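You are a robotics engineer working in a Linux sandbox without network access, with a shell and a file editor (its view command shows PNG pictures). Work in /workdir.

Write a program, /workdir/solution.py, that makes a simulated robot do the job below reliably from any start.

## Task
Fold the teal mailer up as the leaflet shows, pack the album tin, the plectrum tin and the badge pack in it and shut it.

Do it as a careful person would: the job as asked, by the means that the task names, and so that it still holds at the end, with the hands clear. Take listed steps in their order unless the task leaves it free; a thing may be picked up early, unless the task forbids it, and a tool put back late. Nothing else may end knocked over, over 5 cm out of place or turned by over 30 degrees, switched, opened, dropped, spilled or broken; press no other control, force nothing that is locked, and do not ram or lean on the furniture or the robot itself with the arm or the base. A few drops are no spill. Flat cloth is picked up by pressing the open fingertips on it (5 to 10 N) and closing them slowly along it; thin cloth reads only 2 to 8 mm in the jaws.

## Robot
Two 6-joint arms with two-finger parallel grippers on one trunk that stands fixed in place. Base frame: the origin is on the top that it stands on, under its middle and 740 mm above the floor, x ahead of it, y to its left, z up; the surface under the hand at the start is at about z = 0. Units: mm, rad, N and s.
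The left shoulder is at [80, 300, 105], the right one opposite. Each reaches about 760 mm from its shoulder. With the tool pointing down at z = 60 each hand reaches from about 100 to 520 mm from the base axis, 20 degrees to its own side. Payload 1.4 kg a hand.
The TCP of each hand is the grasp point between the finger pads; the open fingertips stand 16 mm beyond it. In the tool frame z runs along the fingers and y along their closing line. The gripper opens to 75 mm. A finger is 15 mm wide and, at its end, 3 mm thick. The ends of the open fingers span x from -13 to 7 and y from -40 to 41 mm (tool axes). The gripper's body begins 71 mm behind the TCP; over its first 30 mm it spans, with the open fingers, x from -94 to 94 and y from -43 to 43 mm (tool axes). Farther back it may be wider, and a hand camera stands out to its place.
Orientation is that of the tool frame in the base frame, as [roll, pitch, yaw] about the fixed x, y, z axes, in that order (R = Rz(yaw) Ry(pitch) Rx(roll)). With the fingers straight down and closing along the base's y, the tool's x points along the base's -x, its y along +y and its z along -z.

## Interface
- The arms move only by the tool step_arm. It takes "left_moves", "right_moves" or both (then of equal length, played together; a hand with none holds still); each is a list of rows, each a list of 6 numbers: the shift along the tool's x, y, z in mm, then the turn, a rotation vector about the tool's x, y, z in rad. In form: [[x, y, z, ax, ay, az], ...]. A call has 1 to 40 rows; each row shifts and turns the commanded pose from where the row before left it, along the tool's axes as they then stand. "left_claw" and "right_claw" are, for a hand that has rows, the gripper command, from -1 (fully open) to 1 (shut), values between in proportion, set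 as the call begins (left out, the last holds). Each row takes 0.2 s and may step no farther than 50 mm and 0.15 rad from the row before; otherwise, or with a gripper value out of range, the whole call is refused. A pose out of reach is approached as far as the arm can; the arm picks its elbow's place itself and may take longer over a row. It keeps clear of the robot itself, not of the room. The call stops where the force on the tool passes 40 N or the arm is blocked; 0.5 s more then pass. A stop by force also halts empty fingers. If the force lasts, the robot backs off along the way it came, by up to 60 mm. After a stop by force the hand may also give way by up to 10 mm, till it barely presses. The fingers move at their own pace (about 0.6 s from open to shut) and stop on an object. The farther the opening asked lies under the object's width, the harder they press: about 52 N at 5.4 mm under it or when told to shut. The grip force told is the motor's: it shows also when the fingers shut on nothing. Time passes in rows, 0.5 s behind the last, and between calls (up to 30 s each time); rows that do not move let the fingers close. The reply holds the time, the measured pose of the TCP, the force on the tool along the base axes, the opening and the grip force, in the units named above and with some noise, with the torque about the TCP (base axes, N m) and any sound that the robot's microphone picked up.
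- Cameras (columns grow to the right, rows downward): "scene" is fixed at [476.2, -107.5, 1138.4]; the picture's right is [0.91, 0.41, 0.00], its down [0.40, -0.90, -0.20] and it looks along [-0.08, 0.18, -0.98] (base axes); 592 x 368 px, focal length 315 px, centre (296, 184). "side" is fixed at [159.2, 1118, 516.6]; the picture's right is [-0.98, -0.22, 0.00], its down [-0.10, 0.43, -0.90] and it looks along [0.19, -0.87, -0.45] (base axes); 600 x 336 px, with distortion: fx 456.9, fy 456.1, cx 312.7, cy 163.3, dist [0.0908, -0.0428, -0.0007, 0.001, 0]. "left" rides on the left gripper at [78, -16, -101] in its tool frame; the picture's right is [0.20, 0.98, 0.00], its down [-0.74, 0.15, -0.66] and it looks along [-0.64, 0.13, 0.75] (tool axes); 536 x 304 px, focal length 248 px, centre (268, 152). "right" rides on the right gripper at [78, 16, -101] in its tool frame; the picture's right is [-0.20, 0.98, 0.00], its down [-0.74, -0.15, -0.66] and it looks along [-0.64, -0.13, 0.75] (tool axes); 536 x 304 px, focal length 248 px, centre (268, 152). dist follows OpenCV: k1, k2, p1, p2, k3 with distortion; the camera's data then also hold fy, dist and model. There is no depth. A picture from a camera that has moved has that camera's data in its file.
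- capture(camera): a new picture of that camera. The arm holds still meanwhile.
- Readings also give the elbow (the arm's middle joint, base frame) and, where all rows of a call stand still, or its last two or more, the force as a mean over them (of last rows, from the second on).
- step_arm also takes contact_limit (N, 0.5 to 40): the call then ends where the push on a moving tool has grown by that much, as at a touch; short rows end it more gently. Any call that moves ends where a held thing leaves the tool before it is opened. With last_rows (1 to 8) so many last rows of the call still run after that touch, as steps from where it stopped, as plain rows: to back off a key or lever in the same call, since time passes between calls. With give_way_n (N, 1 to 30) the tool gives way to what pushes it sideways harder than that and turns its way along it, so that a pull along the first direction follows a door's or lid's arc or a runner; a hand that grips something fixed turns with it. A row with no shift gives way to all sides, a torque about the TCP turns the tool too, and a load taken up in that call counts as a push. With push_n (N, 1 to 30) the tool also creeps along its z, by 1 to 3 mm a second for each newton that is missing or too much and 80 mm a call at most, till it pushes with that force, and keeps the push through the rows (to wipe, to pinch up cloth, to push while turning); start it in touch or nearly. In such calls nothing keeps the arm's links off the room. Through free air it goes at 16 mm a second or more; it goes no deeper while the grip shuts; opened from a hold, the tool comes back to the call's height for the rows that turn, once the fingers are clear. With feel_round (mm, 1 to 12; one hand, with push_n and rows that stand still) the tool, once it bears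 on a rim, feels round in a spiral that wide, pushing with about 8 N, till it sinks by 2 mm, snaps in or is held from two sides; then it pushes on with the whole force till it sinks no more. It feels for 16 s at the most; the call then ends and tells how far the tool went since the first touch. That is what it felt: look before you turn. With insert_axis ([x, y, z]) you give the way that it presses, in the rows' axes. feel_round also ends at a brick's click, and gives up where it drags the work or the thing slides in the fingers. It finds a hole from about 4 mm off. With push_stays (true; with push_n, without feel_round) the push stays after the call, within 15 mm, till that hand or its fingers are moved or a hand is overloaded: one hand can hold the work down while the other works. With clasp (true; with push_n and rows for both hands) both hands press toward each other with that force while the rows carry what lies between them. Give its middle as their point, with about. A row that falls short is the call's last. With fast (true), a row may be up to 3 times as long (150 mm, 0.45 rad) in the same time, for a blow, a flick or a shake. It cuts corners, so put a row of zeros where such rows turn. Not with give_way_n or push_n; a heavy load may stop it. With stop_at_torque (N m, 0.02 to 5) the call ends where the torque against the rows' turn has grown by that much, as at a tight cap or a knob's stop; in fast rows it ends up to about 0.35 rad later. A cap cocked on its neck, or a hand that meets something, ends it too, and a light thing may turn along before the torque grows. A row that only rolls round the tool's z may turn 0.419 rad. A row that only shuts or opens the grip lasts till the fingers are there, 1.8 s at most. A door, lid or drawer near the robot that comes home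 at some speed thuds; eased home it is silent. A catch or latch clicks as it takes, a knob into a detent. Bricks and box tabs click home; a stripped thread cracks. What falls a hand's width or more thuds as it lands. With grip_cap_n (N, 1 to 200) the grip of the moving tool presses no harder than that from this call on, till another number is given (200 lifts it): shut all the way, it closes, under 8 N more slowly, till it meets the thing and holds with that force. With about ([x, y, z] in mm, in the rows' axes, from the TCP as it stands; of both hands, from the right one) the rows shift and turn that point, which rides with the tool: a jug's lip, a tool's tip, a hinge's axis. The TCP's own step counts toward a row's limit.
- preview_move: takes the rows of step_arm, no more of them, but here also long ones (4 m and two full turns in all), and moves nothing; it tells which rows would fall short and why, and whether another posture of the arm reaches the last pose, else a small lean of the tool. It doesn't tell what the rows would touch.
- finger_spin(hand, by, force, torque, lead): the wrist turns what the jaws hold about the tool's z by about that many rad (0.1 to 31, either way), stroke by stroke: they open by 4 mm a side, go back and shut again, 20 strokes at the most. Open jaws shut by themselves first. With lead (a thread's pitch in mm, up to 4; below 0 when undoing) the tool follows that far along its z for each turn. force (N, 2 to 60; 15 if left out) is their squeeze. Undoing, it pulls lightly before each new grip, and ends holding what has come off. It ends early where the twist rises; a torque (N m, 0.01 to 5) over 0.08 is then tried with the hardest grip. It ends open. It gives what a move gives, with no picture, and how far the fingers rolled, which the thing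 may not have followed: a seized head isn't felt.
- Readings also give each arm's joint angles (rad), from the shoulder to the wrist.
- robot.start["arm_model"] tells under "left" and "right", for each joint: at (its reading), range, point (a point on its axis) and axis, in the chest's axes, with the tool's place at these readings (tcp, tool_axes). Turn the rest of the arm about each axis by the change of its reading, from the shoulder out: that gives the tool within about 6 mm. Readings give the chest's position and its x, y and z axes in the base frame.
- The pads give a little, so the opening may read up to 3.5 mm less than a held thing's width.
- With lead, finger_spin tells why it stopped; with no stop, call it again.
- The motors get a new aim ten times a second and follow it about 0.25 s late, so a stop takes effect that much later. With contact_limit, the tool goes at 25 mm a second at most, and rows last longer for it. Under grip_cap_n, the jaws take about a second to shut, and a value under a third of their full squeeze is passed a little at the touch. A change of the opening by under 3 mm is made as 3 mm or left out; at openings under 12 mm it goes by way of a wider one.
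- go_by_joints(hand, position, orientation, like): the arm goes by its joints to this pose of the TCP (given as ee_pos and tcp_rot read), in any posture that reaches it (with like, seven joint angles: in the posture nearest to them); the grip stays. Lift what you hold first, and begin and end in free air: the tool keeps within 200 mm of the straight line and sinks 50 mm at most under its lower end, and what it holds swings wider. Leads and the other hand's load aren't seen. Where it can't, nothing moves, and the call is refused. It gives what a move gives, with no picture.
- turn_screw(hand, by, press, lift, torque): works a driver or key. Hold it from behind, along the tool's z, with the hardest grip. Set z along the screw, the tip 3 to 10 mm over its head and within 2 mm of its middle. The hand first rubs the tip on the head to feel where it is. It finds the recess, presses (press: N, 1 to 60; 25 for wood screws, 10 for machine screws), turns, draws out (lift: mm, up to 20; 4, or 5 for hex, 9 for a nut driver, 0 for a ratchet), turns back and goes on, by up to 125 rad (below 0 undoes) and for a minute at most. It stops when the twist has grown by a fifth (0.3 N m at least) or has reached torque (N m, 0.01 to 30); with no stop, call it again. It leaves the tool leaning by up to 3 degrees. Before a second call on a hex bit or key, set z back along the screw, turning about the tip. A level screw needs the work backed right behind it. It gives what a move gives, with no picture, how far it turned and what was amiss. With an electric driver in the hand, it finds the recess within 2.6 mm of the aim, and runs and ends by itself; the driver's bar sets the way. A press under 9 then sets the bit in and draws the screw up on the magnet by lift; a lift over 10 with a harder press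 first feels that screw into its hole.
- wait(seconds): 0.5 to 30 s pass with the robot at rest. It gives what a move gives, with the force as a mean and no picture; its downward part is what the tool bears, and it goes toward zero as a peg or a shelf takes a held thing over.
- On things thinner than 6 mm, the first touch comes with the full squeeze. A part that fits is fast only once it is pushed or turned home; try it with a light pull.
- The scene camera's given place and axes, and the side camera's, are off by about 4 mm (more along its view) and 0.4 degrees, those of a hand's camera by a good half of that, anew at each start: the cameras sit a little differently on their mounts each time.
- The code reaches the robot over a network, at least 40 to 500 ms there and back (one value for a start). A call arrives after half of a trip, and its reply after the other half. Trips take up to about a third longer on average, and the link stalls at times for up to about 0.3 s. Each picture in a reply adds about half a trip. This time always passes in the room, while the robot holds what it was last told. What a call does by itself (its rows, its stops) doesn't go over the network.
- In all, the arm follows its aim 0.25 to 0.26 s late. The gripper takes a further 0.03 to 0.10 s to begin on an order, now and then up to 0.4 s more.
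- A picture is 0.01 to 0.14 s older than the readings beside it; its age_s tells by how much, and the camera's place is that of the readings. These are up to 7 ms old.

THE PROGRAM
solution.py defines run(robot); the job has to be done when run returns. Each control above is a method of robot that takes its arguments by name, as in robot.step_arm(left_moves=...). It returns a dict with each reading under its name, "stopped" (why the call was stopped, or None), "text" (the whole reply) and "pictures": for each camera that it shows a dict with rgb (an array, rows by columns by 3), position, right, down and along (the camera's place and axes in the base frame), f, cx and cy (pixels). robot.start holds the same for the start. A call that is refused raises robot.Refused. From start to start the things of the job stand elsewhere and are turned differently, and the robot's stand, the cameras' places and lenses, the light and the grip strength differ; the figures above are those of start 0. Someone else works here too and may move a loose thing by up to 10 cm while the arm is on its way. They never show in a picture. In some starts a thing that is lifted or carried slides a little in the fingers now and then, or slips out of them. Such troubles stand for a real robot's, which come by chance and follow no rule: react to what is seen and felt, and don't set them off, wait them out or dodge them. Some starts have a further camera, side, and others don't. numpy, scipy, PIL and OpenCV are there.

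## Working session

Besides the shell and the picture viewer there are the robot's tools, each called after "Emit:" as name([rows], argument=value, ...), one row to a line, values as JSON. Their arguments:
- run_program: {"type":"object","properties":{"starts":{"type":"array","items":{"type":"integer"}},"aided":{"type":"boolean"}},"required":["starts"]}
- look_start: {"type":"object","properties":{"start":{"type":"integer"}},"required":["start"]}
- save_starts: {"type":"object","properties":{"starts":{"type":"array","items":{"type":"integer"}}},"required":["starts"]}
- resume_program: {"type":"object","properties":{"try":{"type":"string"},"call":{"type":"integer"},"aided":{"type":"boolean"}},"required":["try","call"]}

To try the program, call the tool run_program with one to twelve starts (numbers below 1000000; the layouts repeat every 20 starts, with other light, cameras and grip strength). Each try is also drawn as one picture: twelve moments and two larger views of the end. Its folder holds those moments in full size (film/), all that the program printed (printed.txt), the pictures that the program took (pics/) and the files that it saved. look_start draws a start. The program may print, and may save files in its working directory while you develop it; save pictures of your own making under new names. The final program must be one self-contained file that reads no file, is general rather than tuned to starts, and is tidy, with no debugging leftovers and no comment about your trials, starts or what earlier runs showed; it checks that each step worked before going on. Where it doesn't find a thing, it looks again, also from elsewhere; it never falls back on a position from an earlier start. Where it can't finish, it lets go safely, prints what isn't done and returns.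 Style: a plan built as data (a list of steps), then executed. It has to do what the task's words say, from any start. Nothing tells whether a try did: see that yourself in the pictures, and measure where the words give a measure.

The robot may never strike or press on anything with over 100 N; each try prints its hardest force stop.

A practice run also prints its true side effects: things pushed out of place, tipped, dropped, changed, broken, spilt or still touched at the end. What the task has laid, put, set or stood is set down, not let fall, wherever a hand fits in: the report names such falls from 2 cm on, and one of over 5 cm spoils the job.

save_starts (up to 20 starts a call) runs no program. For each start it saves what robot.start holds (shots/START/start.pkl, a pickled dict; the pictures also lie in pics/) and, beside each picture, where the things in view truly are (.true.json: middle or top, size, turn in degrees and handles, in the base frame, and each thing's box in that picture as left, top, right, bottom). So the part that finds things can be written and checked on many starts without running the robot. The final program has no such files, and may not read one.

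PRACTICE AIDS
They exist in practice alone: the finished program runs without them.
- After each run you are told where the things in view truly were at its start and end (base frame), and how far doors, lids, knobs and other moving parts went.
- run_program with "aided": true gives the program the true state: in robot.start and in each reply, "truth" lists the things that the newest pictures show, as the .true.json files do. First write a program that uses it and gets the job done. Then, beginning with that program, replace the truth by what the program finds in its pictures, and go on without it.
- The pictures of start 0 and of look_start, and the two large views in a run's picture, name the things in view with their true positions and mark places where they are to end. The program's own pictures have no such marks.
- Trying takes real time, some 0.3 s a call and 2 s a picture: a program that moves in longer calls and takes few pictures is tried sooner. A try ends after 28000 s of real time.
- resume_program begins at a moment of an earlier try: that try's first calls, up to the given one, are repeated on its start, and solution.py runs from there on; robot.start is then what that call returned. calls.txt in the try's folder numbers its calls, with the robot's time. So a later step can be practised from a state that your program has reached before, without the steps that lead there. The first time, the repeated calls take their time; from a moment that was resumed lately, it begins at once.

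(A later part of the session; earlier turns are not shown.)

```bash
cd /workdir; cat src/a_geom.py src/b_arm.py
```

```text
"""Folds the teal mailer up as its leaflet shows, packs the three things in it and shuts it.

The cameras fit a model of the mailer, a tree of stiff panels, to the edges that they see; the same
fit finds out by how much the arms' readings are off. All handling is laid out in the mailer's own
frame. PLAN, at the end, lists the steps. Each step looks at what it did and is tried again if need be.
Lengths are in mm, forces in N and angles in degrees, but those of joints in rad.
"""
import contextlib
import copy
import itertools
import re
from collections import namedtuple

import cv2
import numpy as np
from scipy.linalg import block_diag
from scipy.spatial.distance import cdist
from scipy.spatial.transform import Rotation

X, Y, Z = np.eye(3)
HANDS = ('left', 'right')
SIDE = {'left': -1, 'right': 1}
OTHER = {'left': 'right', 'right': 'left'}


class Trouble(Exception):
    """Something did not go as it should."""


class Slip(Trouble):
    """What the hand carried has left it."""


# ---------------------------------------------------------------- small geometry

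def vec(*a):
    return np.array(a, float)


def unit(v):
    return np.asarray(v, float) / np.linalg.norm(v)


def cs(deg):
    return np.cos(np.radians(deg)), np.sin(np.radians(deg))


def wrap(deg):
    return (deg + 180) % 360 - 180


def turned(rotvec):
    return cv2.Rodrigues(np.asarray(rotvec, float))[0]


def rotvec(R):
    return Rotation.from_matrix(R).as_rotvec()


def rx(deg):
    return turned(X * np.radians(deg))


def ry(deg):
    return turned(Y * np.radians(deg))


def rz(deg):
    return turned(Z * np.radians(deg))


def squared_up(M):
    U, _, V = np.linalg.svd(M)
    return U @ V


def apart(a, b):
    return np.linalg.norm(np.subtract(a, b), axis=-1)


def rect(x0, x1, y0, y1):
    return [(x0, y0), (x1, y0), (x1, y1), (x0, y1)]


class Slab:
    """A convex outline in its own plane z = 0, given a thickness."""

    def __init__(self, outline, thickness):
        corners = np.array([(x, y, 0) for x, y in outline], float)
        if cv2.contourArea(corners[:, :2].astype(np.float32), True) < 0:
            corners = corners[::-1]
        self.corners = corners
        self.sides = np.roll(corners, -1, 0) - corners
        self.outward = np.array([unit(np.cross(side, Z)) for side in self.sides])
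        self.limits = (self.outward * corners).sum(1)
        padded = np.arange(10) % len(corners)
        self.face_normals = np.vstack([Z, -Z, self.outward[padded]])
        self.face_limits = np.r_[thickness / 2, thickness / 2, self.limits[padded]]


class Solids:
    """Slabs placed in the room, each given as (slab, rotation, shift)."""

    def __init__(self, placed):
        self.normals = np.array([slab.face_normals @ R.T for slab, R, _ in placed])
        self.limits = np.array([slab.face_limits + slab.face_normals @ R.T @ t for slab, R, t in placed])

    def along_normals(self, vectors):
        return (vectors @ self.normals.reshape(-1, 3).T).reshape(len(vectors), *self.limits.shape)

    def distance(self, points):
        beyond = self.along_normals(points) - self.limits
        return np.hypot(np.maximum(beyond[..., :2].max(2), 0), np.maximum(beyond[..., 2:].max(2), 0)).min(1)

    def first_hit(self, eye, rays):
        """How far along each ray the nearest slab begins."""
        rate = self.along_normals(rays) + 1e-12
        reach = (self.limits - self.normals @ eye) / rate
        enter, leave = np.where(rate < 0, reach, 0).max(2), np.where(rate > 0, reach, np.inf).min(2)
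        return np.where(enter < leave, enter, np.inf).min(1)


# ---------------------------------------------------------------- the mailer
# Mailer frame: origin under the middle of its floor, X to its right, Y toward the lid, Z up.

CARD = 3


def panel_table():
    """name: (parent, a point on the crease, the way from the crease into the panel, flat outline)"""
    ear = [(95, 62.5), (148, 62.5), (148, 114), (125, 127), (95, 129)]
    wing = [(87, 135), (100, 136), (117, 144), (134, 160), (150, 181), (150, 216), (87, 239)]
    tuck = [(-81, 246.6), (81, 246.6), (81, 298), (76, 308), (66, 313), (-66, 313), (-76, 308), (-81, 298)]
    table = {'floor': (None, (0, 0), (0, 1), rect(-98.3, 98.3, -59, 59)),
             'front': ('floor', (0, -59), (0, -1), rect(-95, 95, -131.5, -59)),
             'back': ('floor', (0, 59), (0, 1), rect(-95, 95, 59, 131.8)),
             'lid': ('back', (0, 131.8), (0, 1), rect(-87, 87, 131.8, 246.6)),
             'tuck': ('lid', (0, 246.6), (0, 1), tuck)}
    for hand, s in SIDE.items():
        for name, parent, outline in (('front ear', 'front', [(x, -y) for x, y in ear]), ('back ear', 'back', ear),
                                      ('wing', 'lid', wing), ('outer', 'floor', rect(98.3, 171.3, -59, 59)),
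                                      ('top', hand + ' outer', rect(171.3, 178, -57, 57)),
                                      ('inner', hand + ' top', [(178, -56), (249, -53), (249, 53), (178, 56)])):
            table[hand + ' ' + name] = (parent, (s * outline[0][0], 0), (s, 0), [(s * x, y) for x, y in outline])
    return table


class Panel(Slab):
    """One stiff piece of card, with points along its edges for the cameras to look for."""

    def __init__(self, name, table):
        self.parent, crease, away, outline = table[name]
        super().__init__(outline, CARD)
        self.crease, self.away = vec(*crease, 0), vec(*away, 0)
        self.axis = np.cross(self.away, Z)
        self.length = ((self.corners - self.crease) @ self.away).max()
        creases = [vec(*c, 0) for n, (parent, c, _, _) in table.items() if parent and name in (n, parent)]
        rows = []
        for corner, side, out, limit in zip(self.corners, self.sides, self.outward, self.limits):
            is_cut = not any(abs(out @ c - limit) < .1 and abs(out @ unit(c)) > .999 for c in creases)
            count = int(np.linalg.norm(side) / 6)
            rows += [(*(corner + side * (i + .5) / count), *out, is_cut) for i in range(count)]
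        rows = np.array(rows)
        self.points, self.normals, self.cut = rows[:, :3], rows[:, 3:6], rows[:, 6] > 0
        self.hangs_on = []
        while table[name][0]:
            self.hangs_on.append(name)
            name = table[name][0]


PANELS = {name: Panel(name, panel_table()) for name in panel_table()}
CREASES = list(PANELS)[1:]
SWUNG = np.array([[name in panel.hangs_on for name in CREASES] for panel in PANELS.values()])


class Mailer:
    """Where the mailer lies and the angle of each crease; frames take each flat panel to its place."""

    def __init__(self, place, axes, angles):
        self.place, self.axes, self.angles = place, axes, angles
        self.frames = {'floor': (axes, place + axes @ Z * CARD / 2)}
        for name in CREASES:
            panel = PANELS[name]
            R, t = self.frames[panel.parent]
            fold = turned(panel.axis * np.radians(angles[name]))
            self.frames[name] = (R @ fold, t + R @ (panel.crease - fold @ panel.crease))
        self.slabs = [(PANELS[name], R, t) for name, (R, t) in self.frames.items()]

    @property
    def yaw(self):
        return np.degrees(np.arctan2(self.axes[1, 0], self.axes[0, 0]))

    def folded(self, angles):
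        return Mailer(self.place, self.axes, self.angles | angles)

    def moved(self, shift, turn=0):
        return Mailer(self.place + shift, rz(turn) @ self.axes, self.angles)


# ---------------------------------------------------------------- arm kinematics

JOINTS = [0, 1, 3, 4, 5, 6]
STIFFNESS = vec(80, 80, 80, 10, 10, 10)                   # N m / rad
FRICTION = np.radians([.2, .63, .48, .46, .46, .36])      # by so much a joint stops short of its aim
BACKLASH = np.radians([.16, .02, 0, .04, .06, .05])       # and by so much more than it reads
LEVERS = vec(400, 400, 300, 200, 200, 100)                # about how far a rad of each joint moves the hand
TIP = vec(0, 0, 16)
OPEN = 75


def hand_balls(hand, opening):
    """Balls (x, y, z, radius) in the tool frame that stand for the fingers, the palm and the camera."""
    balls = []
    for height, flare, radius in ((3, 5, 3.5), (11, 10, 4.5), (20, 16, 5.5), (31, 23, 7), (44, 31, 9), (60, 44, 12)):
        for x in np.linspace(9 - radius, -flare, 2 + height // 18):
            balls += [(x, s * (opening / 2 + radius - 2), 16 - height, radius) for s in (-1, 1)]
    balls += [(x, y, -74, 19) for x in (-78, -53, -28, -4) for y in (-29, 0, 29)]
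    balls += [(-42, 0, z, 34) for z in (-110, -145, -180)] + [(-76, 0, -100, 22)]
    return np.array(balls + [(x, 16 * SIDE[hand] * x / 84, -112, r) for x, r in ((10, 14), (40, 12), (84, 23))])


class Arm:
    def __init__(self, model, chest):
        self.zero = np.array(model['at'])[JOINTS]
        self.range = np.array(model['range'])[JOINTS]
        self.points = np.array(model['point'])[JOINTS] + chest
        self.axes = np.array([unit(model['axis'][i]) for i in JOINTS])
        self.tcp = np.array(model['tcp']) + chest
        self.tool = squared_up(np.array(model['tool_axes']).T)
        self.base = self.points[0] * (1, 1, 0)

    def off_by(self, errors):
        """The same arm with its six joints' zeros, its base's place and its base's axes off."""
        arm, turn = copy.copy(self), turned(errors[9:12])
        arm.zero, arm.axes, arm.tool = self.zero - errors[:6], self.axes @ turn.T, turn @ self.tool
        arm.points, arm.tcp = ((p - self.base) @ turn.T + self.base + errors[6:9] for p in (self.points, self.tcp))
        return arm

    def chain(self, q):
        """The tool's place and axes, and each joint's point and axis."""
        R, t, points, axes = np.eye(3), np.zeros(3), [], []
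        for point, axis, change in zip(self.points, self.axes, q - self.zero):
            points.append(R @ point + t)
            axes.append(R @ axis)
            step = turned(axis * change)
            t, R = t + R @ (point - step @ point), R @ step
        return R @ self.tcp + t, R @ self.tool, np.array(points), np.array(axes)

    def pose(self, q):
        return self.chain(q)[:2]

    def jacobian(self, q, point):
        _, _, points, axes = self.chain(q)
        return np.vstack([np.cross(axes, point - points).T, axes.T])

    def solve(self, place, R, q, rounds=40, point=np.zeros(3)):
        """Joint angles that give the tool these axes and bring its point to place, sought from q on, and by how
        many mm the hand misses that. At a joint's end the axes give way rather than the place."""
        low, high = self.range[:, 0] + .05, self.range[:, 1] - .05
        for _ in range(rounds):
            p0, R0, points, axes = self.chain(q)
            shift, turn = place - p0 - R0 @ point, cv2.Rodrigues(R @ R0.T)[0][:, 0]
            miss = np.hypot(np.linalg.norm(shift), 200 * np.linalg.norm(turn))
            if miss < .2:
                break
            J, error = np.vstack([np.cross(axes, p0 + R0 @ point - points).T, 70 * axes.T]), np.r_[shift, 70 * turn]
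            step = J.T @ np.linalg.solve(J @ J.T + 25 * np.eye(6), error)
            if (held := (q <= low) & (step < 0) | (q >= high) & (step > 0)).any():
                J[:, held] = 0
                step = J.T @ np.linalg.solve(J @ J.T + 25 * np.eye(6), error)
            if np.abs(step).max() < 1e-4:
                break
            q = np.clip(q + step * min(1, .5 / np.abs(step).max()), low, high)
        return q, miss

    def posture(self, place, R, point=np.zeros(3)):
        """The same in the usual posture."""
        bearing = np.arctan2(*(place - self.base)[1::-1])
        camera = np.radians(wrap(np.degrees(np.arctan2(R[1, 0], R[0, 0]) - bearing) + 180))
        tries = []
        for roll in (np.clip(camera, -1.5, 1.5), -np.clip(camera, -1.5, 1.5), 0):
            tries.append(self.solve(place, R, np.r_[-bearing, self.zero[1:5], roll], 25, point))
            if tries[-1][1] < .5:
                break
        return min(tries, key=lambda found: found[1])

    def margin(self, q):
        return min((q - self.range[:, 0]).min(), (self.range[:, 1] - q).min())

    def balls(self, q, hand):
        """The hand's balls in the room, followed by twelve along the links."""
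        p, R, joints, _ = self.chain(q)
        spine = np.array([a + (b - a) * f for a, b in (joints[1:3], joints[2:4]) for f in (0, .2, .4, .6, .8)])
        centres = np.vstack([p + hand[:, :3] @ R.T, spine, joints[3:5]])
        return centres, np.concatenate([hand[:, 3], np.full(12, 44.)])
```

```bash
cd /workdir; cat src/e_motion.py
```

```text
# ---------------------------------------------------------------- moving and looking

# The tool is to have these axes and its point (tool frame) is to be at place, pushing with push.
Aim = namedtuple('Aim', 'place axes point push', defaults=(TIP, np.zeros(3)))
# A thing in the hand: its centre and axes in the tool frame, and balls that stand for it.
Held = namedtuple('Held', 'name centre axes balls')
CLEARANCE = 18
NEAR_ENOUGH = 45               # by so much the hand's far end may miss an aim
SHORT_TABLE = 586              # no more table than this is counted on before its far edge is seen


def fixtures(far):
    """The trunk, the wall at the table's far edge, the furniture behind the robot, and the corner of the leaflet."""
    trunk = Slab([(52 * cs(a)[0], 52 * cs(a)[1]) for a in range(0, 360, 45)], 2400)
    room = [rect(far + 4, 900, -900, 900), [(-70, -900), (-85, -250), (-150, 900), (-600, 0)]]
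    solids = [(slab, np.eye(3), np.zeros(3)) for slab in [trunk] + [Slab(outline, 2400) for outline in room]]
    for x, y in ((475, 185), (min(far - 200, 475), 355)):
        solids.append((Slab([(x, 0), (900, 0), (900, 285), (x + 140, 285)], 600), rx(90), (y + 300) * Y))
    return solids


def upright(camera, forward=0, sideways=0):
    """Fingers down with the camera toward that bearing, then pointed forward, away from the camera, and sideways."""
    return rz(camera + 180) @ ry(180) @ rx(-sideways) @ ry(-forward)


def leaning(toward, tilt, camera):
    """Fingers down with the camera toward that bearing, then pointed by tilt toward a level direction."""
    return turned(np.cross(unit(toward), Z) * np.radians(tilt)) @ upright(camera)


def inward(hand, down, back, roll):
    """Fingers pointing at the mailer from the hand's side, and down and back by these angles.
    At roll 0 the camera is toward the mailer's front, at roll 90 it is below."""
    side = SIDE[hand]
    z = vec(-side * cs(down)[0] * cs(back)[0], cs(down)[0] * cs(back)[1], -cs(down)[1])
    x = vec(-side * cs(back)[1], -cs(back)[0], 0) * cs(roll)[0] + unit(z * z[2] - Z) * cs(roll)[1]
    return np.column_stack([x, np.cross(z, x), z])


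class Hand:
    """One arm: what it was last told, and what it holds."""

    def __init__(self, name, start):
        self.name = name
        self.arm = Arm(start['arm_model'][name], vec(*start['chest position']))
        self.drift = np.zeros(6)          # the way each joint last went, -1 to 1
        self.opening, self.item, self.pinch = start[name + '_gripper_width'], None, None
        self.clicks = 0
        self.take_over(start)
        self.adrift = False               # whether the robot's command may differ from the one reckoned here
        self.lens = Camera(name, start['pictures'][name])
        (p, R), (place, axes) = self.command, self.lens.told
        self.mount = (place - p) @ R, R.T @ axes
        self.trail = []                   # postures since it was last in free air

    def read_joints(self, readings):
        return np.array(readings[self.name + '_joint angles'])[JOINTS]

    def take_over(self, readings):
        """The robot has made the measured pose its command."""
        self.q, self.load = self.read_joints(readings), np.zeros(6)
        self.command = (np.array(readings[self.name + '_ee_pos'], float),
                        Rotation.from_euler('xyz', readings[self.name + '_tcp_rot']).as_matrix())

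    def row(self, q, load, lead):
        """The next row for step_arm. The command goes beyond q by the load's due and, with lead, by the friction's."""
        self.drift = np.clip(self.drift + (q + load - self.q - self.load) / .004, -1, 1)
        self.q, self.load = q, load
        self.trail.append(q)
        beyond = q + load + lead * (FRICTION + BACKLASH) * self.drift
        (p0, R0), (p, R) = self.command, self.arm.pose(np.clip(beyond, *(self.arm.range + (.02, -.02)).T))
        shift, turn = (p - p0) @ R0, rotvec(R0.T @ R)
        share = 1 / max(1, np.linalg.norm(shift) / 49, np.linalg.norm(turn) / .148)
        self.command = p0 + R0 @ shift * share, R0 @ turned(turn * share)
        self.sent.append((q, load, self.command))
        return (np.r_[shift, turn] * share).tolist()

    def rows(self, track, lead):
        self.sent = []
        return [self.row(q, load, lead) for q, load in track]

    def balls(self, opening=None):
        """Balls for the hand, on the way to a coming opening too, and for what it carries."""
        opening = self.opening if opening is None else opening
        balls = [hand_balls(self.name, width) for width in np.unique(np.linspace(self.opening, opening, 3))]
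        return np.vstack(balls + ([self.item.balls] if self.item else []))


class Rig:
    """The robot with all that is known about its work."""

    def __init__(self, robot):
        self.robot, self.readings = robot, robot.start
        self.hands = {name: Hand(name, robot.start) for name in HANDS}
        self.belief = Belief({name: hand.arm for name, hand in self.hands.items()})
        self.items, self.packed = {}, []
        self.far, self.fixtures = None, fixtures(SHORT_TABLE)
        self.dice = np.random.default_rng(0)
        self.bound(self.stand(View('scene', robot.start['pictures']['scene']), {}))

    # ---- what is known

    def bound(self, view):
        """Notes the table's far edge, if the view shows it."""
        self.far = far_edge(view)
        self.fixtures = fixtures(self.far or SHORT_TABLE)

    def angle(self, crease):
        return self.belief.mean[self.belief.index(crease)]

    def frame(self):
        return self.belief.mean[:3] * (1, 1, 0), rz(self.belief.mean[5])

    def at(self, place, axes, point=TIP, push=(0, 0, 0)):
        """An aim given in the mailer's frame."""
        origin, R = self.frame()
        return Aim(origin + R @ vec(*place), R @ axes, vec(*point), R @ vec(*push))

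    def tip(self, hand, point=TIP):
        """Where a point of the tool is in the room."""
        p, R = self.belief.arm(hand).pose(self.hands[hand].read_joints(self.readings))
        return p + R @ point

    def local(self, place):
        origin, R = self.frame()
        return (place - origin) @ R

    def width(self, hand):
        return self.readings[hand + '_gripper_width']

    def balls(self, hand, q=None):
        q = self.hands[hand].read_joints(self.readings) if q is None else q
        return self.belief.arm(hand).balls(q, self.hands[hand].balls())

    def room(self, hand, opening=None, without=None, table=True):
        """A function that tells for a posture how far the arm is from everything.
        The other arm counts twice: where it truly is, and where the robot, which keeps clear of it, takes it to be."""
        arm, own, other = self.belief.arm(hand), self.hands[hand].balls(opening), self.hands[OTHER[hand]]
        items = [item.slab() for name, item in self.items.items() if name != without]
        solids = Solids([slab for slab in self.belief.mailer().slabs if table or slab[1][2, 2] < .99] + items + self.fixtures)
        (true, other_radii), (told, _) = self.balls(other.name), other.arm.balls(other.q + other.load, other.balls())

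        def clearance(q):
            centres, radii = arm.balls(q, own)
            count, upper = len(own), slice(len(own), len(own) + 4)
            between = (cdist(centres, true) - radii[:, None] - other_radii).min() - 5
            if between < 70:
                between = min(between, (cdist(self.hands[hand].arm.balls(q, own)[0], told) - radii[:, None] - other_radii).min() - 12)
            return min((solids.distance(centres) - radii).min(), (centres[:, 2] - radii).min() if table else np.inf, between,
                       (cdist(centres[:count], centres[upper]) - radii[:count, None] - radii[upper]).min() - 5,
                       (apart(centres[:count], arm.base + 45 * Z) - radii[:count] - 60).min())
        return clearance

    # ---- moving

    def play(self, tracks, opening=None, cap=None, rest=0, lead=True):
        """Sends each hand's postures, given as (joint angles, allowance for the load).
        It goes on, a few times, after a row that falls short or card that slides in the fingers."""
        count = max(map(len, tracks.values())) + rest
        tracks = {self.hands[hand]: (track + [track[-1]] * count)[:count] for hand, track in tracks.items()}
        options = {} if cap is None else {'grip_cap_n': cap}
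        if opening is not None:
            for hand in tracks:
                options[hand.name + '_claw'], hand.opening = float(1 - 2 * min(opening, OPEN) / OPEN), opening
        first, patience = 0, 3
        while first < count:
            moves = {hand.name + '_moves': hand.rows(track[first:first + 40], lead) for hand, track in tracks.items()}
            self.readings = self.robot.step_arm(**moves, **options)
            text, stopped = self.readings['text'], self.readings['stopped']
            for hand in tracks:
                hand.clicks += sum(line.count('click') for line in text.splitlines() if line.startswith('heard'))
            if not stopped and 'out of reach' not in text:
                first += 40
                continue
            row, patience = re.search(r'row (\d+)', text), patience - 1
            for hand in tracks:
                hand.adrift = True
                if row and not stopped:
                    hand.q, hand.load, hand.command = hand.sent[:int(row[1])][-1]
                else:
                    hand.take_over(self.readings)
            if stopped and 'held thing' in stopped and any(hand.item for hand in tracks):
                raise Slip(stopped)
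            if stopped and 'held thing' not in stopped or not row or not patience:
                raise Trouble(stopped or 'the arm fell short')
            first = min(first + int(row[1]), count - 1)

    def settle(self, hand):
        """In free air, tells the robot outright the pose that the rows were meant to add up to."""
        own = self.hands[hand]
        if own.adrift or np.abs(own.read_joints(self.readings) - own.q).max() > .04:
            with contextlib.suppress(self.robot.Refused):
                self.readings = self.robot.go_by_joints(
                    hand=hand, position=own.command[0].tolist(), like=list(self.readings[hand + '_joint angles']),
                    orientation=Rotation.from_matrix(own.command[1]).as_euler('xyz').tolist())
                own.adrift = False

    def track(self, hand, aims, step):
        """Postures along straight lines through the aims."""
        arm, q, load, track = self.belief.arm(hand), self.hands[hand].q, self.hands[hand].load, []
        for aim in aims:
            (p0, R0), load0 = arm.pose(q), load
            q1, miss = arm.solve(aim.place, aim.axes, q, point=aim.point)
            if miss > NEAR_ENOUGH:
                raise Trouble(f'the {hand} hand cannot reach {aim.place.round()}')
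            load = aim.push @ arm.jacobian(q1, aim.place)[:3] / 1000 / STIFFNESS
            (a, A), (b, B), (p1, R1) = arm.pose(q + load0), arm.pose(q1 + load), arm.pose(q1)
            count = int(max(apart(a, b) / step, np.linalg.norm(rotvec(A.T @ B)) / .12)) + 1
            turn = rotvec(R0.T @ R1)
            for share in np.arange(1, count + 1) / count:
                q = arm.solve(p0 + (p1 - p0) * share, R0 @ turned(turn * share), q)[0]
                track.append((q, load0 + (load - load0) * share))
        return track

    def move(self, hand, aims, step=15, **options):
        self.play({hand: self.track(hand, aims, step)}, **options)

    def move_both(self, aims, step=15, **options):
        self.play({hand: self.track(hand, aims[hand], step) for hand in HANDS}, **options)

    def grip(self, hand, opening, cap=200, rows=3):
        self.play({hand: [(self.hands[hand].q, self.hands[hand].load)] * rows}, opening, cap)

    def posture(self, hand, aim):
        arm = self.belief.arm(hand)
        return min(arm.solve(aim.place, aim.axes, self.hands[hand].q, 15, aim.point), arm.posture(aim.place, aim.axes, aim.point),
                   key=lambda found: round(found[1]))

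    def route(self, hand, goal, opening):
        """Postures that lead to the goal through free air: two random trees are grown till they meet,
        and the way through them is drawn taut."""
        clearance, arm, start = self.room(hand, opening), self.hands[hand].arm, self.hands[hand].q
        ends = [(q, clearance(q)) for q in (start, goal)]

        def span(a, b):
            return np.linalg.norm((a - b) * LEVERS)

        def free(a, b, least=CLEARANCE):
            shares = self.dice.permutation(np.linspace(0, 1, int(span(a, b) / 12) + 2)[1:])
            return all(clearance(q) > min(least, *(room - 3 + .12 * span(q, end) for end, room in ends))
                       for q in a + shares[:, None] * (b - a))
        trees, path = ([[start]], [[goal]]), [start, goal] if free(start, goal) else None
        for count in range(2500):
            if path:
                break
            mine, theirs = trees[count % 2], trees[1 - count % 2]
            branch = mine[self.dice.integers(len(mine))]
            q = branch[-1] + self.dice.normal(size=6) * self.dice.uniform(10, 70) / LEVERS
            if arm.margin(q) > .08 and abs(q[4] - np.pi / 2) < 1.3 and free(branch[-1], q):
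                mine.append(branch + [q])
                nearest = min(theirs, key=lambda other: span(other[-1], q))
                if free(q, nearest[-1]):
                    path = (mine[-1] + nearest[::-1])[::1 if count % 2 == 0 else -1]
        if not path:
            raise Trouble(f'the {hand} hand finds no free way')
        short = [start]
        while len(path) > 1:
            path = path[next(i for i in range(len(path) - 1, 0, -1) if i == 1 or free(path[0], path[i])):]
            short.append(path[0])
        for _, i, share in itertools.product(range(3), range(1, len(short) - 1), (.5, .25)):
            q = short[i] + share * ((short[i - 1] + short[i + 1]) / 2 - short[i])
            if free(short[i - 1], q, 1.5 * CLEARANCE) and free(q, short[i + 1], 1.5 * CLEARANCE):
                short[i] = q
        return short

    def journey(self, hand, goal, opening=None):
        """Goes to a posture through free air."""
        other = self.hands[OTHER[hand]]
        if self.room(hand, opening)(goal) < 4 and not (other.pinch or other.item or other.load.any()):
            self.go_home(other.name)
        if self.room(hand, opening)(goal) < -4:
            raise Trouble(f'there is no room for the {hand} hand')
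        arm, path, track = self.hands[hand].arm, self.route(hand, goal, opening), []
        for a, b in zip(path, path[1:]):
            poses = [arm.pose(q) for q in np.linspace(a, b, 7)]
            pace = max(max(apart(p, p1) / 34, np.linalg.norm(rotvec(R.T @ R1)) / .13)
                       for (p, R), (p1, R1) in zip(poses, poses[1:]))
            track += [(q, np.zeros(6)) for q in np.linspace(a, b, int(6 * pace) + 2)[1:]]
            track += track[-1:]
        clearance = self.room(hand, opening)
        if opening not in (None, self.hands[hand].opening) and clearance(path[0]) < 8:
            clear = next((i for i, (q, _) in enumerate(track) if clearance(q) > 12), len(track) - 1)
            self.play({hand: track[:clear + 1]})
            track = track[clear:]
        self.play({hand: track}, opening)
        self.settle(hand)
        self.hands[hand].trail = [goal]

    def travel(self, hand, aim, opening=None):
        goal, miss = self.posture(hand, aim)
        if miss > NEAR_ENOUGH:
            raise Trouble(f'the {hand} hand cannot reach {aim.place.round()}')
        self.journey(hand, goal, opening)

    def go_home(self, hand):
        home = Aim(vec(265, -443 * SIDE[hand], 150), upright(180 - 35 * SIDE[hand], 10))
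        self.travel(hand, home, None if self.hands[hand].item else OPEN)

    def back_out(self, hand):
        """Goes back the way it came until it is clear."""
        trail, clearance, track = self.hands[hand].trail, self.room(hand), []
        if clearance(self.hands[hand].q) < 8 or self.hands[hand].load.any():
            nearest = min(range(len(trail)), key=lambda i: apart(trail[i], self.hands[hand].q) - i * 1e-4, default=-1)
            for q in trail[:nearest + 1][::-1]:
                track.append((q, np.zeros(6)))
                if clearance(q) > 12:
                    break
        if track:
            self.play({hand: track})

    # ---- looking

    def stand(self, camera, postures):
        """Tells a camera how the arms stand."""
        centres, radii = zip(*(self.balls(hand, postures.get(hand)) for hand in HANDS))
        camera.balls = np.vstack(centres), np.concatenate(radii)
        if camera.name in HANDS:
            hand = self.hands[camera.name]
            q = postures.get(camera.name, hand.read_joints(self.readings))
            camera.joints = q, q - BACKLASH * hand.drift
        self.belief.aim(camera, self.belief.mean)
        return camera

    def picture(self, name):
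        return self.stand(View(name, self.robot.capture(camera=name)['pictures'][name]), {})

    def vantage(self, hand, target, wanted, clear=25):
        """Goes to where the hand's camera will tell most about the wanted entries of the belief, if it can."""
        own, arm, clearance, choices = self.hands[hand], self.belief.arm(hand), self.room(hand), []
        balls, homeward = own.balls(), np.degrees(np.arctan2(*(arm.base - target)[1::-1]))
        for _ in range(400):
            R = upright(homeward + self.dice.uniform(-100, 100), self.dice.uniform(-20, 55), self.dice.uniform(-30, 30))
            sight = R @ own.mount[1] @ unit([self.dice.uniform(-.5, .5), self.dice.uniform(-.45, -.1), 1])
            place = target - sight * self.dice.uniform(170, 360) - R @ own.mount[0]
            if (place[2] + balls[:, :3] @ R[2] - balls[:, 3]).min() < clear or apart(place, arm.base) > 640:
                continue
            q, miss = arm.posture(place, R)
            if miss < 1 and arm.margin(q) > .2 and abs(q[4] - np.pi / 2) < 1.2 and clearance(q) > clear:
                camera, (p, R) = copy.copy(own.lens), own.arm.pose(q)
                camera.told = p + R @ own.mount[0], R @ own.mount[1]
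                gain = self.belief.gain(self.stand(camera, {hand: q}), wanted)
                choices.append((gain - np.linalg.norm((q - own.q) * LEVERS) / 1000, q))
                if len(choices) == 20:
                    break
        if choices:
            self.journey(hand, max(choices, key=lambda choice: choice[0])[1])
        return bool(choices)

    def glance(self, hand, watch=None):
        """Looks from where the hand is and from above. Seeks the mailer anew if it is not where it was."""
        views = [self.picture(hand), self.picture('scene')]
        if self.belief.absorb(views, watch):
            return True
        before = self.belief.mean.copy(), self.belief.cov.copy()
        self.belief.search(views[1], 130, 42)
        if self.belief.absorb(views, watch):
            return True
        self.belief.mean, self.belief.cov = before
        return False

    def inspect(self, hand, watch=None, slip=3, also=None):
        """Finds the mailer and the angles of the watched creases, within the range given for each.
        An angle that is not as expected has to be seen twice. The creases in also, and those that don't fit
        the pictures, are watched as well, but not insisted on."""
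        belief, needed, fitted = self.belief, set(watch or ()), False
        watch, guesses = (watch or {}) | (also or {}), {crease: [self.angle(crease)] for crease in CREASES}
        belief.loosen(slip)
        for count in range(6):
            belief.expect({crease: guesses[crease][-1] for crease in watch}, 10)
            panels = [belief.mailer().slabs[list(PANELS).index(name)] for name in watch or ['floor']]
            target = np.mean([R @ panel.corners.mean(0) + t for panel, R, t in panels], 0)
            if not count or self.vantage(hand, target, [0, 1, 5] + [belief.index(crease) for crease in watch]):
                fitted = self.glance(hand, watch)
                for crease in filter(belief.sure_of, list(watch) if fitted else ()):
                    if np.abs(np.subtract(guesses[crease], self.angle(crease))).min() < 9:
                        del watch[crease]
                    guesses[crease].append(self.angle(crease))
                for crease in belief.misfits() if count < 3 else ():
                    watch.setdefault(crease, (max(self.angle(crease) - 90, -50), min(self.angle(crease) + 40, 120)))
            if fitted and not (watch if count < 3 else needed & set(watch)):
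                return belief.expect({crease: guesses[crease][-1] for crease in watch}, 6)
        raise Trouble('the cameras do not make out the ' + ' and the '.join(needed & set(watch) or ['mailer']))

    def approach(self, hand, opening, *where):
        """Travels to a pose in the mailer's frame and makes sure that the mailer is still there."""
        for _ in range(3):
            aim = self.at(*where)
            self.travel(hand, aim, opening)
            self.inspect(hand, slip=1)
            if apart(self.tip(hand, aim.point), self.at(*where).place) < 12:
                return
        raise Trouble('the mailer does not stay put')
```

```bash
cd /workdir; sed -n 1,400p src/f_steps.py
```

```text
# ---------------------------------------------------------------- getting ready

HUB = vec(0, 52, 0)            # the middle of the flat mailer, in its own frame
ROW = -420                     # the things wait in a row so far to the right
LEANS = (15, 25, 3, -10)       # of the hand that takes a thing up
TCP = np.zeros(3)


def require(condition, complaint):
    if not condition:
        raise Trouble(complaint)


def find_mailer(rig):
    for hand in HANDS:
        rig.go_home(hand)
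    for out in (None, 215, 330):
        for hand in HANDS if out else ():
            rig.travel(hand, Aim(vec(out, -560 * SIDE[hand], 130), upright(180 - 55 * SIDE[hand], 15)))
        view = rig.picture('scene')
        rig.belief.search(view, 260, 180)
        if rig.belief.absorb([view], None):
            rig.items = {name: item for name in KINDS if (item := spot(view, name))}
            return
    raise Trouble('the mailer is not to be seen')


def calibrate(rig, pictures):
    """Each hand pictures the flat mailer from several sides, which shows how its readings are off."""
    for hand in HANDS:
        fitted = 0
        for _ in range(pictures):
            origin, R = rig.frame()
            rig.vantage(hand, origin + R @ HUB + (*rig.dice.uniform(-90, 90, 2), 0), Belief.PARTS[hand], 45)
            rig.belief.loosen(0)
            fitted += rig.belief.absorb([rig.picture(hand)], None) or rig.glance(hand)
        rig.go_home(hand)
        require(fitted >= pictures - 1, f'the {hand} camera does not make out the mailer')


def survey(rig):
    """Looks for the table's far edge, where a wall may begin, unless the scene camera has shown it."""
    for y in (-250, -120):
        if rig.far is None:
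            rig.travel('right', Aim(vec(440, y, 190), upright(180, 40)))
            rig.bound(rig.picture('right'))
    rig.far = rig.far or SHORT_TABLE


# ---------------------------------------------------------------- handling the three things

def in_box(rig, item):
    return rig.angle('front') > 60 and (np.abs(rig.local(item.centre)[:2]) < (80, 50)).all()


def stack_height(rig):
    return CARD + THICK * len(rig.packed)


def sight(rig, view, name):
    """Notes where the view shows a thing: on the table, or fallen into the box."""
    item = spot(view, name)
    if item and in_box(rig, item):
        item = spot(view, name, stack_height(rig))
    if item:
        rig.items[name] = item
    return item


def locate(rig, name):
    """Finds a thing: from above, else with the right hand's camera from one place after another."""
    for place in (None, (230, -400, 180), (400, -400, 180), (400, -180, 180), (250, -180, 180), (250, -230, -100),
                  (300, 0, 200)):
        if place:
            x, y, bearing = place
            tall = max(abs(rig.angle('back')), abs(rig.angle('front'))) > 20
            rig.travel('right', Aim(vec(x, min(y, -260) if tall else y, 130), upright(bearing, 10)), OPEN)
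        for camera in ('right', 'scene') if place else ('scene',):
            if item := sight(rig, rig.picture(camera), name):
                return item
    raise Trouble(f'the {name} is not to be seen')


def best_grasp(rig, item, leans):
    """The grasp across the thing that is best reached and leaves most room: (worth, aim, opening)."""
    opening, grasps = min(item.kind.width + 20, OPEN), []
    clearance, arm = rig.room('right', opening, without=item.name, table=False), rig.belief.arm('right')
    for camera, lean, shift in itertools.product((item.yaw, item.yaw + 180), leans, (0, -14, 14)):
        aim = Aim(item.centre + rz(camera) @ vec(-shift - lean / 5, 0, -4), upright(camera, lean))
        q, miss = arm.posture(aim.place, aim.axes, TIP)
        above, miss_above = arm.solve(aim.place + 70 * Z, aim.axes, q, point=TIP)
        worth = min(clearance(q), clearance(above), 6) + 60 * min(arm.margin(q), arm.margin(above), .15) - miss - miss_above
        grasps.append((worth - abs(shift) / 8 - abs(lean - leans[0]) / 15, aim, opening))
    return max(grasps, key=lambda grasp: grasp[0])


def raised(aim, height):
    return aim._replace(place=aim.place + height * Z)


def draw_near(rig, item):
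    """Hooks the fingertips behind a thing that lies out of reach and draws it toward the arm."""
    base = rig.hands['right'].arm.base
    way = unit((item.centre - base) * (1, 1, 0))
    behind_it = ((item.corners() - base) @ way).max() + 22
    bearing = np.degrees(np.arctan2(way[1], way[0]))
    axes = leaning(way, np.clip((behind_it - 440) / 4.7, 15, 46), bearing + 90)
    rig.travel('right', Aim(base + way * behind_it + 50 * Z, axes), 0)
    rig.move('right', [Aim(base + way * far + height * Z, axes) for far, height in (
        (behind_it, 4), (behind_it - 130, 4), (behind_it - 110, 60))])


def take_aim(rig, name, leans):
    """Brings the open hand over a thing on the table, and looks at it closely. Returns the grasp and its opening."""
    hand, item = rig.hands['right'], locate(rig, name)
    for _ in range(6):
        worth, aim, _ = best_grasp(rig, item, leans)
        if worth < 2 and apart(item.centre, hand.arm.base) > 400:
            draw_near(rig, item)
            item = locate(rig, name)
            continue
        rig.travel('right', raised(aim, 70), OPEN)
        view = rig.picture('right')
        seen = {each: sight(rig, view, each) for each in KINDS if each not in rig.packed}
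        item = seen[name] or (item if in_box(rig, item) else locate(rig, name))
        _, aim, opening = best_grasp(rig, item, leans)
        axes = rig.belief.arm('right').pose(hand.q)[1]
        if apart(rig.tip('right'), aim.place + 70 * Z) < 30 and np.linalg.norm(rotvec(axes.T @ aim.axes)) < .35:
            return aim, opening
    raise Trouble(f'the {name} does not stay put')


def holds(rig, name):
    return -6 < rig.width('right') - KINDS[name].width < 3


def pick(rig, name, leans):
    """Takes a thing up. Returns where it lay."""
    hand = rig.hands['right']
    for _ in range(3):
        aim, opening = take_aim(rig, name, leans)
        rig.move('right', [raised(aim, 40), aim], opening=opening)
        if rig.tip('right')[2] < aim.place[2] + 6:
            rig.grip('right', 0)
            if holds(rig, name):
                break
            rig.grip('right', opening)
        rig.move('right', [raised(aim, 70)])
    else:
        raise Trouble(f'the {name} does not get between the fingers')
    item, (p, R) = rig.items.pop(name), rig.belief.arm('right').pose(hand.read_joints(rig.readings))
    centre, axes = (item.centre - p) @ R * (1, 0, 1), R.T @ rz(np.degrees(np.arctan2(aim.axes[1, 0], aim.axes[0, 0])))
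    balls = [(*(centre + axes @ (x * (item.kind.length - 16), y * (item.kind.width - 16), 0)), 10)
             for x in np.linspace(-.5, .5, 5) for y in (-.5, 0, .5)]
    hand.item, hand.opening = Held(name, centre, axes, np.array(balls)), item.kind.width
    rig.move('right', [raised(aim, 42)])
    return item


def still_held(rig):
    name = rig.hands['right'].item.name
    if not holds(rig, name):
        raise Slip(f'the {name} slipped out of the fingers')


def set_down(rig, aims):
    """Lowers the held thing through the aims, and lets go once it is down."""
    held = rig.hands['right'].item
    still_held(rig)
    rig.move('right', aims, step=12)
    still_held(rig)
    require(rig.tip('right', held.centre)[2] < aims[-1].place[2] + 12, f'the {held.name} has caught on something')
    rig.grip('right', KINDS[held.name].width + 12)
    rig.hands['right'].item = None


def put_in_row(rig):
    """Sets the held thing down at the far end of the row, or else where the row leaves most room."""
    held = rig.hands['right'].item
    others = Solids([item.slab() for item in rig.items.values()] + rig.fixtures)

    def gap(place):
        corners = Item(held.name, place, 0).corners()
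        return min(others.distance(np.linspace(corners, corners[::-1], 5).reshape(-1, 3)).min(), 18)
    places = [vec(x, y, THICK / 2 + 1) for y in (ROW, ROW - 25, ROW + 20) for x in np.arange(min(490, rig.far - 120), 225, -10)]
    aim = Aim(max(places, key=gap), rz(180) @ held.axes.T, held.centre)
    rig.travel('right', raised(aim, 38))
    set_down(rig, [raised(aim, 12), aim])
    rig.move('right', [raised(aim, 60)], step=25)
    sight(rig, rig.picture('right'), held.name) or locate(rig, held.name)


def clear_table(rig):
    """Lays the things in a row at the right, where the mailer won't sweep."""
    for name in KINDS:
        if name not in rig.items:
            locate(rig, name)
    for _ in range(len(KINDS) + 3):
        astray = [item for item in rig.items.values() if item.centre[1] > ROW + 30]
        if not astray:
            return
        pick(rig, max(astray, key=lambda item: best_grasp(rig, item, LEANS)[0]).name, LEANS)
        put_in_row(rig)
    raise Trouble('the things are still in the way')


def pack(rig, name):
    """Sets a thing down in the middle of the box, on those that are in it already."""
    if name in rig.packed:
        return
    rig.inspect('right', slip=1)
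    item = pick(rig, name, (25,))
    held, height = rig.hands['right'].item, stack_height(rig) + THICK / 2

    def over(y, z):
        return (0, y, z), rz(-90) @ held.axes.T, held.centre
    if not in_box(rig, item):
        rig.approach('right', None, *over(-32, 120))
    set_down(rig, [rig.at(*over(y, z)) for y, z in ((-8, 95), (1, 70), (2, height + 14), (2, height))])
    rig.packed.append(name)
    rig.move('right', [rig.at(*over(y, z)) for y, z in ((1, 70), (-8, 95), (-40, 120))])


# ---------------------------------------------------------------- sliding the flat mailer

# Pairs of places on the flat mailer's outline for two fingertips, each as (x, y, and the way out of it), after
# how unsure the hold is: inner corners cage the mailer, plain edges hold it by friction.
CLASPS = [(doubt, [(vec(s * x, y, 0), unit([s * out_x, out_y, 0])) for x, y, out_x, out_y in pair[::order]])
          for doubt, *pair in ((0, (148, 59, 1, 1), (-148, -59, -1, -1)), (0, (81, 241, .8, .6), (-148, -59, -1, -1)),
                               (60, (50, 313, 0, 1), (50, -131.5, 0, -1)), (60, (249, 10, 1, 0), (-249, 10, -1, 0)))
          for s in (1, -1) for order in (1, -1)]


def workplace(rig):
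    """Where the middle of the flat mailer can turn clear of the trunk, the leaflet and the wall."""
    return vec(min(342, rig.far - 250), -55, 0)


def course(rig, point, turn):
    """The way of a point of the mailer as it goes to the workplace with this turn."""
    origin, R = rig.frame()
    hub, goal = origin + R @ HUB, workplace(rig)
    shares = np.linspace(0, 1, max(3, int(abs(turn) / 5), int(apart(hub, goal) / 12)) + 1)
    return np.array([hub + (goal - hub) * f + rz(turn * f) @ R @ (point - HUB) for f in shares])


def attitude(rig, hand, way, pushing):
    """How awkward it is to push along a way on the table, and the hand's axes for it. The hand leans out when far,
    and so that the fingers' slanted side does not ride up on the card; if need be it turns its camera aside."""
    arm, clearance = rig.belief.arm(hand), rig.room(hand, 0, table=False)
    reach, middle = apart(way, arm.base), unit((way[len(way) // 2] - arm.base) * (1, 1, 0))
    lean = min(14 + 13 * middle @ unit(pushing[len(way) // 2]), np.interp(reach.min(), [160, 280], [2, 27]))
    best = np.inf, None
    for aside in (0, 35, -35, 70, -70):
        cost = abs(aside) / 7 + max(reach.max() - 450, 0) / 2
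        if cost < best[0]:
            camera = np.degrees(np.arctan2(middle[1], middle[0])) + 180 + SIDE[hand] * aside
            axes = leaning(middle, max(lean, (reach.max() - 395) / 4.5), camera)
            found = [arm.posture(place, axes, TIP) for place in way[[0, len(way) // 2, -1]]]
            cost += max(10 * miss + 10 * max(14 - clearance(q), 0) + 500 * max(.2 - arm.margin(q), 0) for q, miss in found)
            best = min(best, (cost, axes), key=lambda choice: choice[0])
    return best


def plan_stroke(rig, turns, failed):
    """The clasp, the turn and the hands' axes that gain most for the least strain."""
    best = np.inf, None
    for turn, (doubt, clasp) in itertools.product(sorted(turns, key=abs, reverse=True), CLASPS):
        ways = [course(rig, corner + 20 * out, turn) for corner, out in clasp]
        cost, axes = doubt - abs(turn) + 2 * max(110 - (ways[0] - ways[1])[:, 1].min(), 0), {}
        cost += 40 * sum(each is clasp for each in failed)
        for hand, way, other in zip(HANDS, ways, ways[::-1]):
            if cost < min(best[0], 400):
                strain, axes[hand] = attitude(rig, hand, way, other - way)
                cost += strain
        if cost < min(best[0], 400):
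            best = cost, (clasp, turn, axes)
    require(best[1], 'the hands cannot get at the mailer')
    return best[1]


def stroke(rig, clasp, turn, axes):
    """Cages the mailer between two fingertips that bear lightly on the table, and slides it."""
    origin, R = rig.frame()
    outside, inside = ({hand: course(rig, corner + gap * out, turn) for hand, (corner, out) in zip(HANDS, clasp)}
                       for gap in (24, 6))
    for hand in HANDS:
        rig.travel(hand, Aim(outside[hand][0] + 35 * Z, axes[hand]), 0)
    rig.inspect('left', slip=1)
    if apart(rig.frame()[0], origin) > 8:
        return

    def both(aims, **options):
        rig.move_both({hand: [Aim(place, axes[hand], TIP, push) for place, push in aims(hand)] for hand in HANDS}, **options)

    def caging(hand, squeeze=4):
        """Places on the table, with the push that presses, squeezes and overcomes the tip's friction.
        A finger that squeezes away from its arm's base tends to rise, so it presses harder."""
        way, steps = inside[hand] + table[hand], np.diff(inside[hand], axis=0, prepend=inside[hand][:1])
        gaps, base = map(unit, inside[OTHER[hand]] - inside[hand]), rig.hands[hand].arm.base
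        return [(place, squeeze * gap + 3 * step / max(np.linalg.norm(step), 4) - (4 + 2.5 * max(gap @ unit(place - base), 0)) * Z)
                for place, gap, step in zip(way, gaps, steps)]
    both(lambda hand: [(outside[hand][0] + height * Z, TCP) for height in (8, -4)], step=12)
    table = {hand: (rig.tip(hand)[2] - .5) * Z for hand in HANDS}
    both(lambda hand: [caging(hand, 0)[0], caging(hand)[0]], step=8)
    both(lambda hand: caging(hand)[1:], step=40, rest=1)
    both(lambda hand: [(outside[hand][-1] + table[hand] + height * Z, TCP) for height in (2, 50)], step=15)
    rig.belief.lay(workplace(rig) - rz(turn) @ R @ HUB, rig.belief.mean[5] + turn, 10)
    rig.belief.search(rig.picture('scene'), 90, 36)
    rig.inspect('right')


def slide(rig):
    """Brings the flat mailer to the workplace, its lid to the left. After a stroke that gained little
    another clasp is preferred, and a rougher fit will do."""
    clasp, failed, before = None, [], np.inf
    for _ in range(14):
        origin, R = rig.frame()
        turn, way = wrap(-rig.belief.mean[5]), apart(origin + R @ HUB, workplace(rig))
        stuck, before = way + 3 * abs(turn) > before - 12, way + 3 * abs(turn)
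        if abs(turn) < 6 + 2 * stuck and way < 16 + 8 * stuck:
            return
        failed = failed + [clasp] if way > 50 or stuck else []
        turns = {0} if way > 50 else {turn / np.ceil(max(abs(turn), 1) / most) for most in (62, 46, 31, 20)}
        clasp, turn, axes = plan_stroke(rig, turns, failed)
        stroke(rig, clasp, turn, axes)
    raise Trouble('the mailer does not follow the fingers')


# ---------------------------------------------------------------- front and back wall

def let_go(rig, hand):
    """Lifts a hand off the card that it holds down or pinches."""
    own = rig.hands[hand]
    if own.pinch or own.load.any():
        if own.pinch:
            rig.grip(hand, 49)
        own.pinch = None
        place, axes = rig.belief.arm(hand).pose(own.q)
        rig.move(hand, [Aim(place + height * Z, axes, TCP) for height in (3, 60)])


def hold_down(rig, hand, place, axes, force):
    let_go(rig, hand)
    rig.approach(hand, 0, (*place, 40), axes)
    rig.move(hand, [rig.at((*place, 5), axes), rig.at((*place, 3), axes, push=-force * Z)], step=10, lead=False)


def pry(rig, hand, crease, x, tilt):
    """Presses a fingertip on the edge of a flat flap and takes it up by friction, till its crease takes a set."""
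    panel, force = PANELS[crease], 13
    hinge, away = panel.crease + x * X, panel.away
    edge = hinge + away * panel.length

    def go(place, push=TCP, share=0, step=10):
        rig.move(hand, [rig.at(place, leaning(-away, tilt - 4 * share, 180), push=push)], step, lead=False)
    rig.approach(hand, 0, edge + 15 * away + 35 * Z, leaning(-away, tilt, 180))
    go(edge + 15 * away - 3 * Z, -5 * Z)
    table = rig.tip(hand)[2] * Z
    go(edge + 3 * away + table, -force * away - 6 * Z)
    go(edge + 3 * away + table + 3 * Z, -force * away + Z, step=3)
    for angle in (8, 14, 20, 26, 33, 42, 50):
        along, up = away * cs(angle)[0] + Z * cs(angle)[1], Z * cs(angle)[0] - away * cs(angle)[1]
        go(hinge + along * panel.length + 3 * away + table, up * (1.5 + .08 * angle) - force * along, angle / 40, 4)
        if apart(rig.local(rig.tip(hand)), hinge) < panel.length - 17:
            break
    height = rig.tip(hand)[2] + 3
    go(edge + 22 * away + height * Z, step=15)
    rig.belief.expect({crease: 12})
    rig.inspect(hand, {crease: (-2, 30)})


def start_crease(rig, hand, crease, x):
    for tilt in (-3, 2, -7, -3):
        if rig.angle(crease) < 8.5:
            pry(rig, hand, crease, x, tilt)
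    require(rig.angle(crease) >= 8.5, f'the edge of the {crease} does not come up')


def lift_tuck(rig):
    """Raises the far edge of the tuck flap a little, so that a finger can get under the lid."""
    if rig.angle('tuck') < 8.5:
        hold_down(rig, 'right', (0, 196), leaning(Y, 35, -170), 17)
        start_crease(rig, 'left', 'tuck', 0)
        let_go(rig, 'right')


def behind(rig, crease, x, axes, angle, radius, force):
    """The fingertip behind a wall that stands at this angle, pushing it on."""
    panel = PANELS[crease]
    along, up = panel.away * cs(angle)[0] + Z * cs(angle)[1], Z * cs(angle)[0] - panel.away * cs(angle)[1]
    return rig.at(panel.crease + x * X + 1.5 * Z + along * radius - 4 * up, axes, push=up * force)


def fold_front(rig):
    """Folds the front wall well past upright, since it springs back."""
    hold_down(rig, 'left', (-25, 28), leaning(-Y, 25, 170), 19)
    start_crease(rig, 'right', 'front', -25)
```

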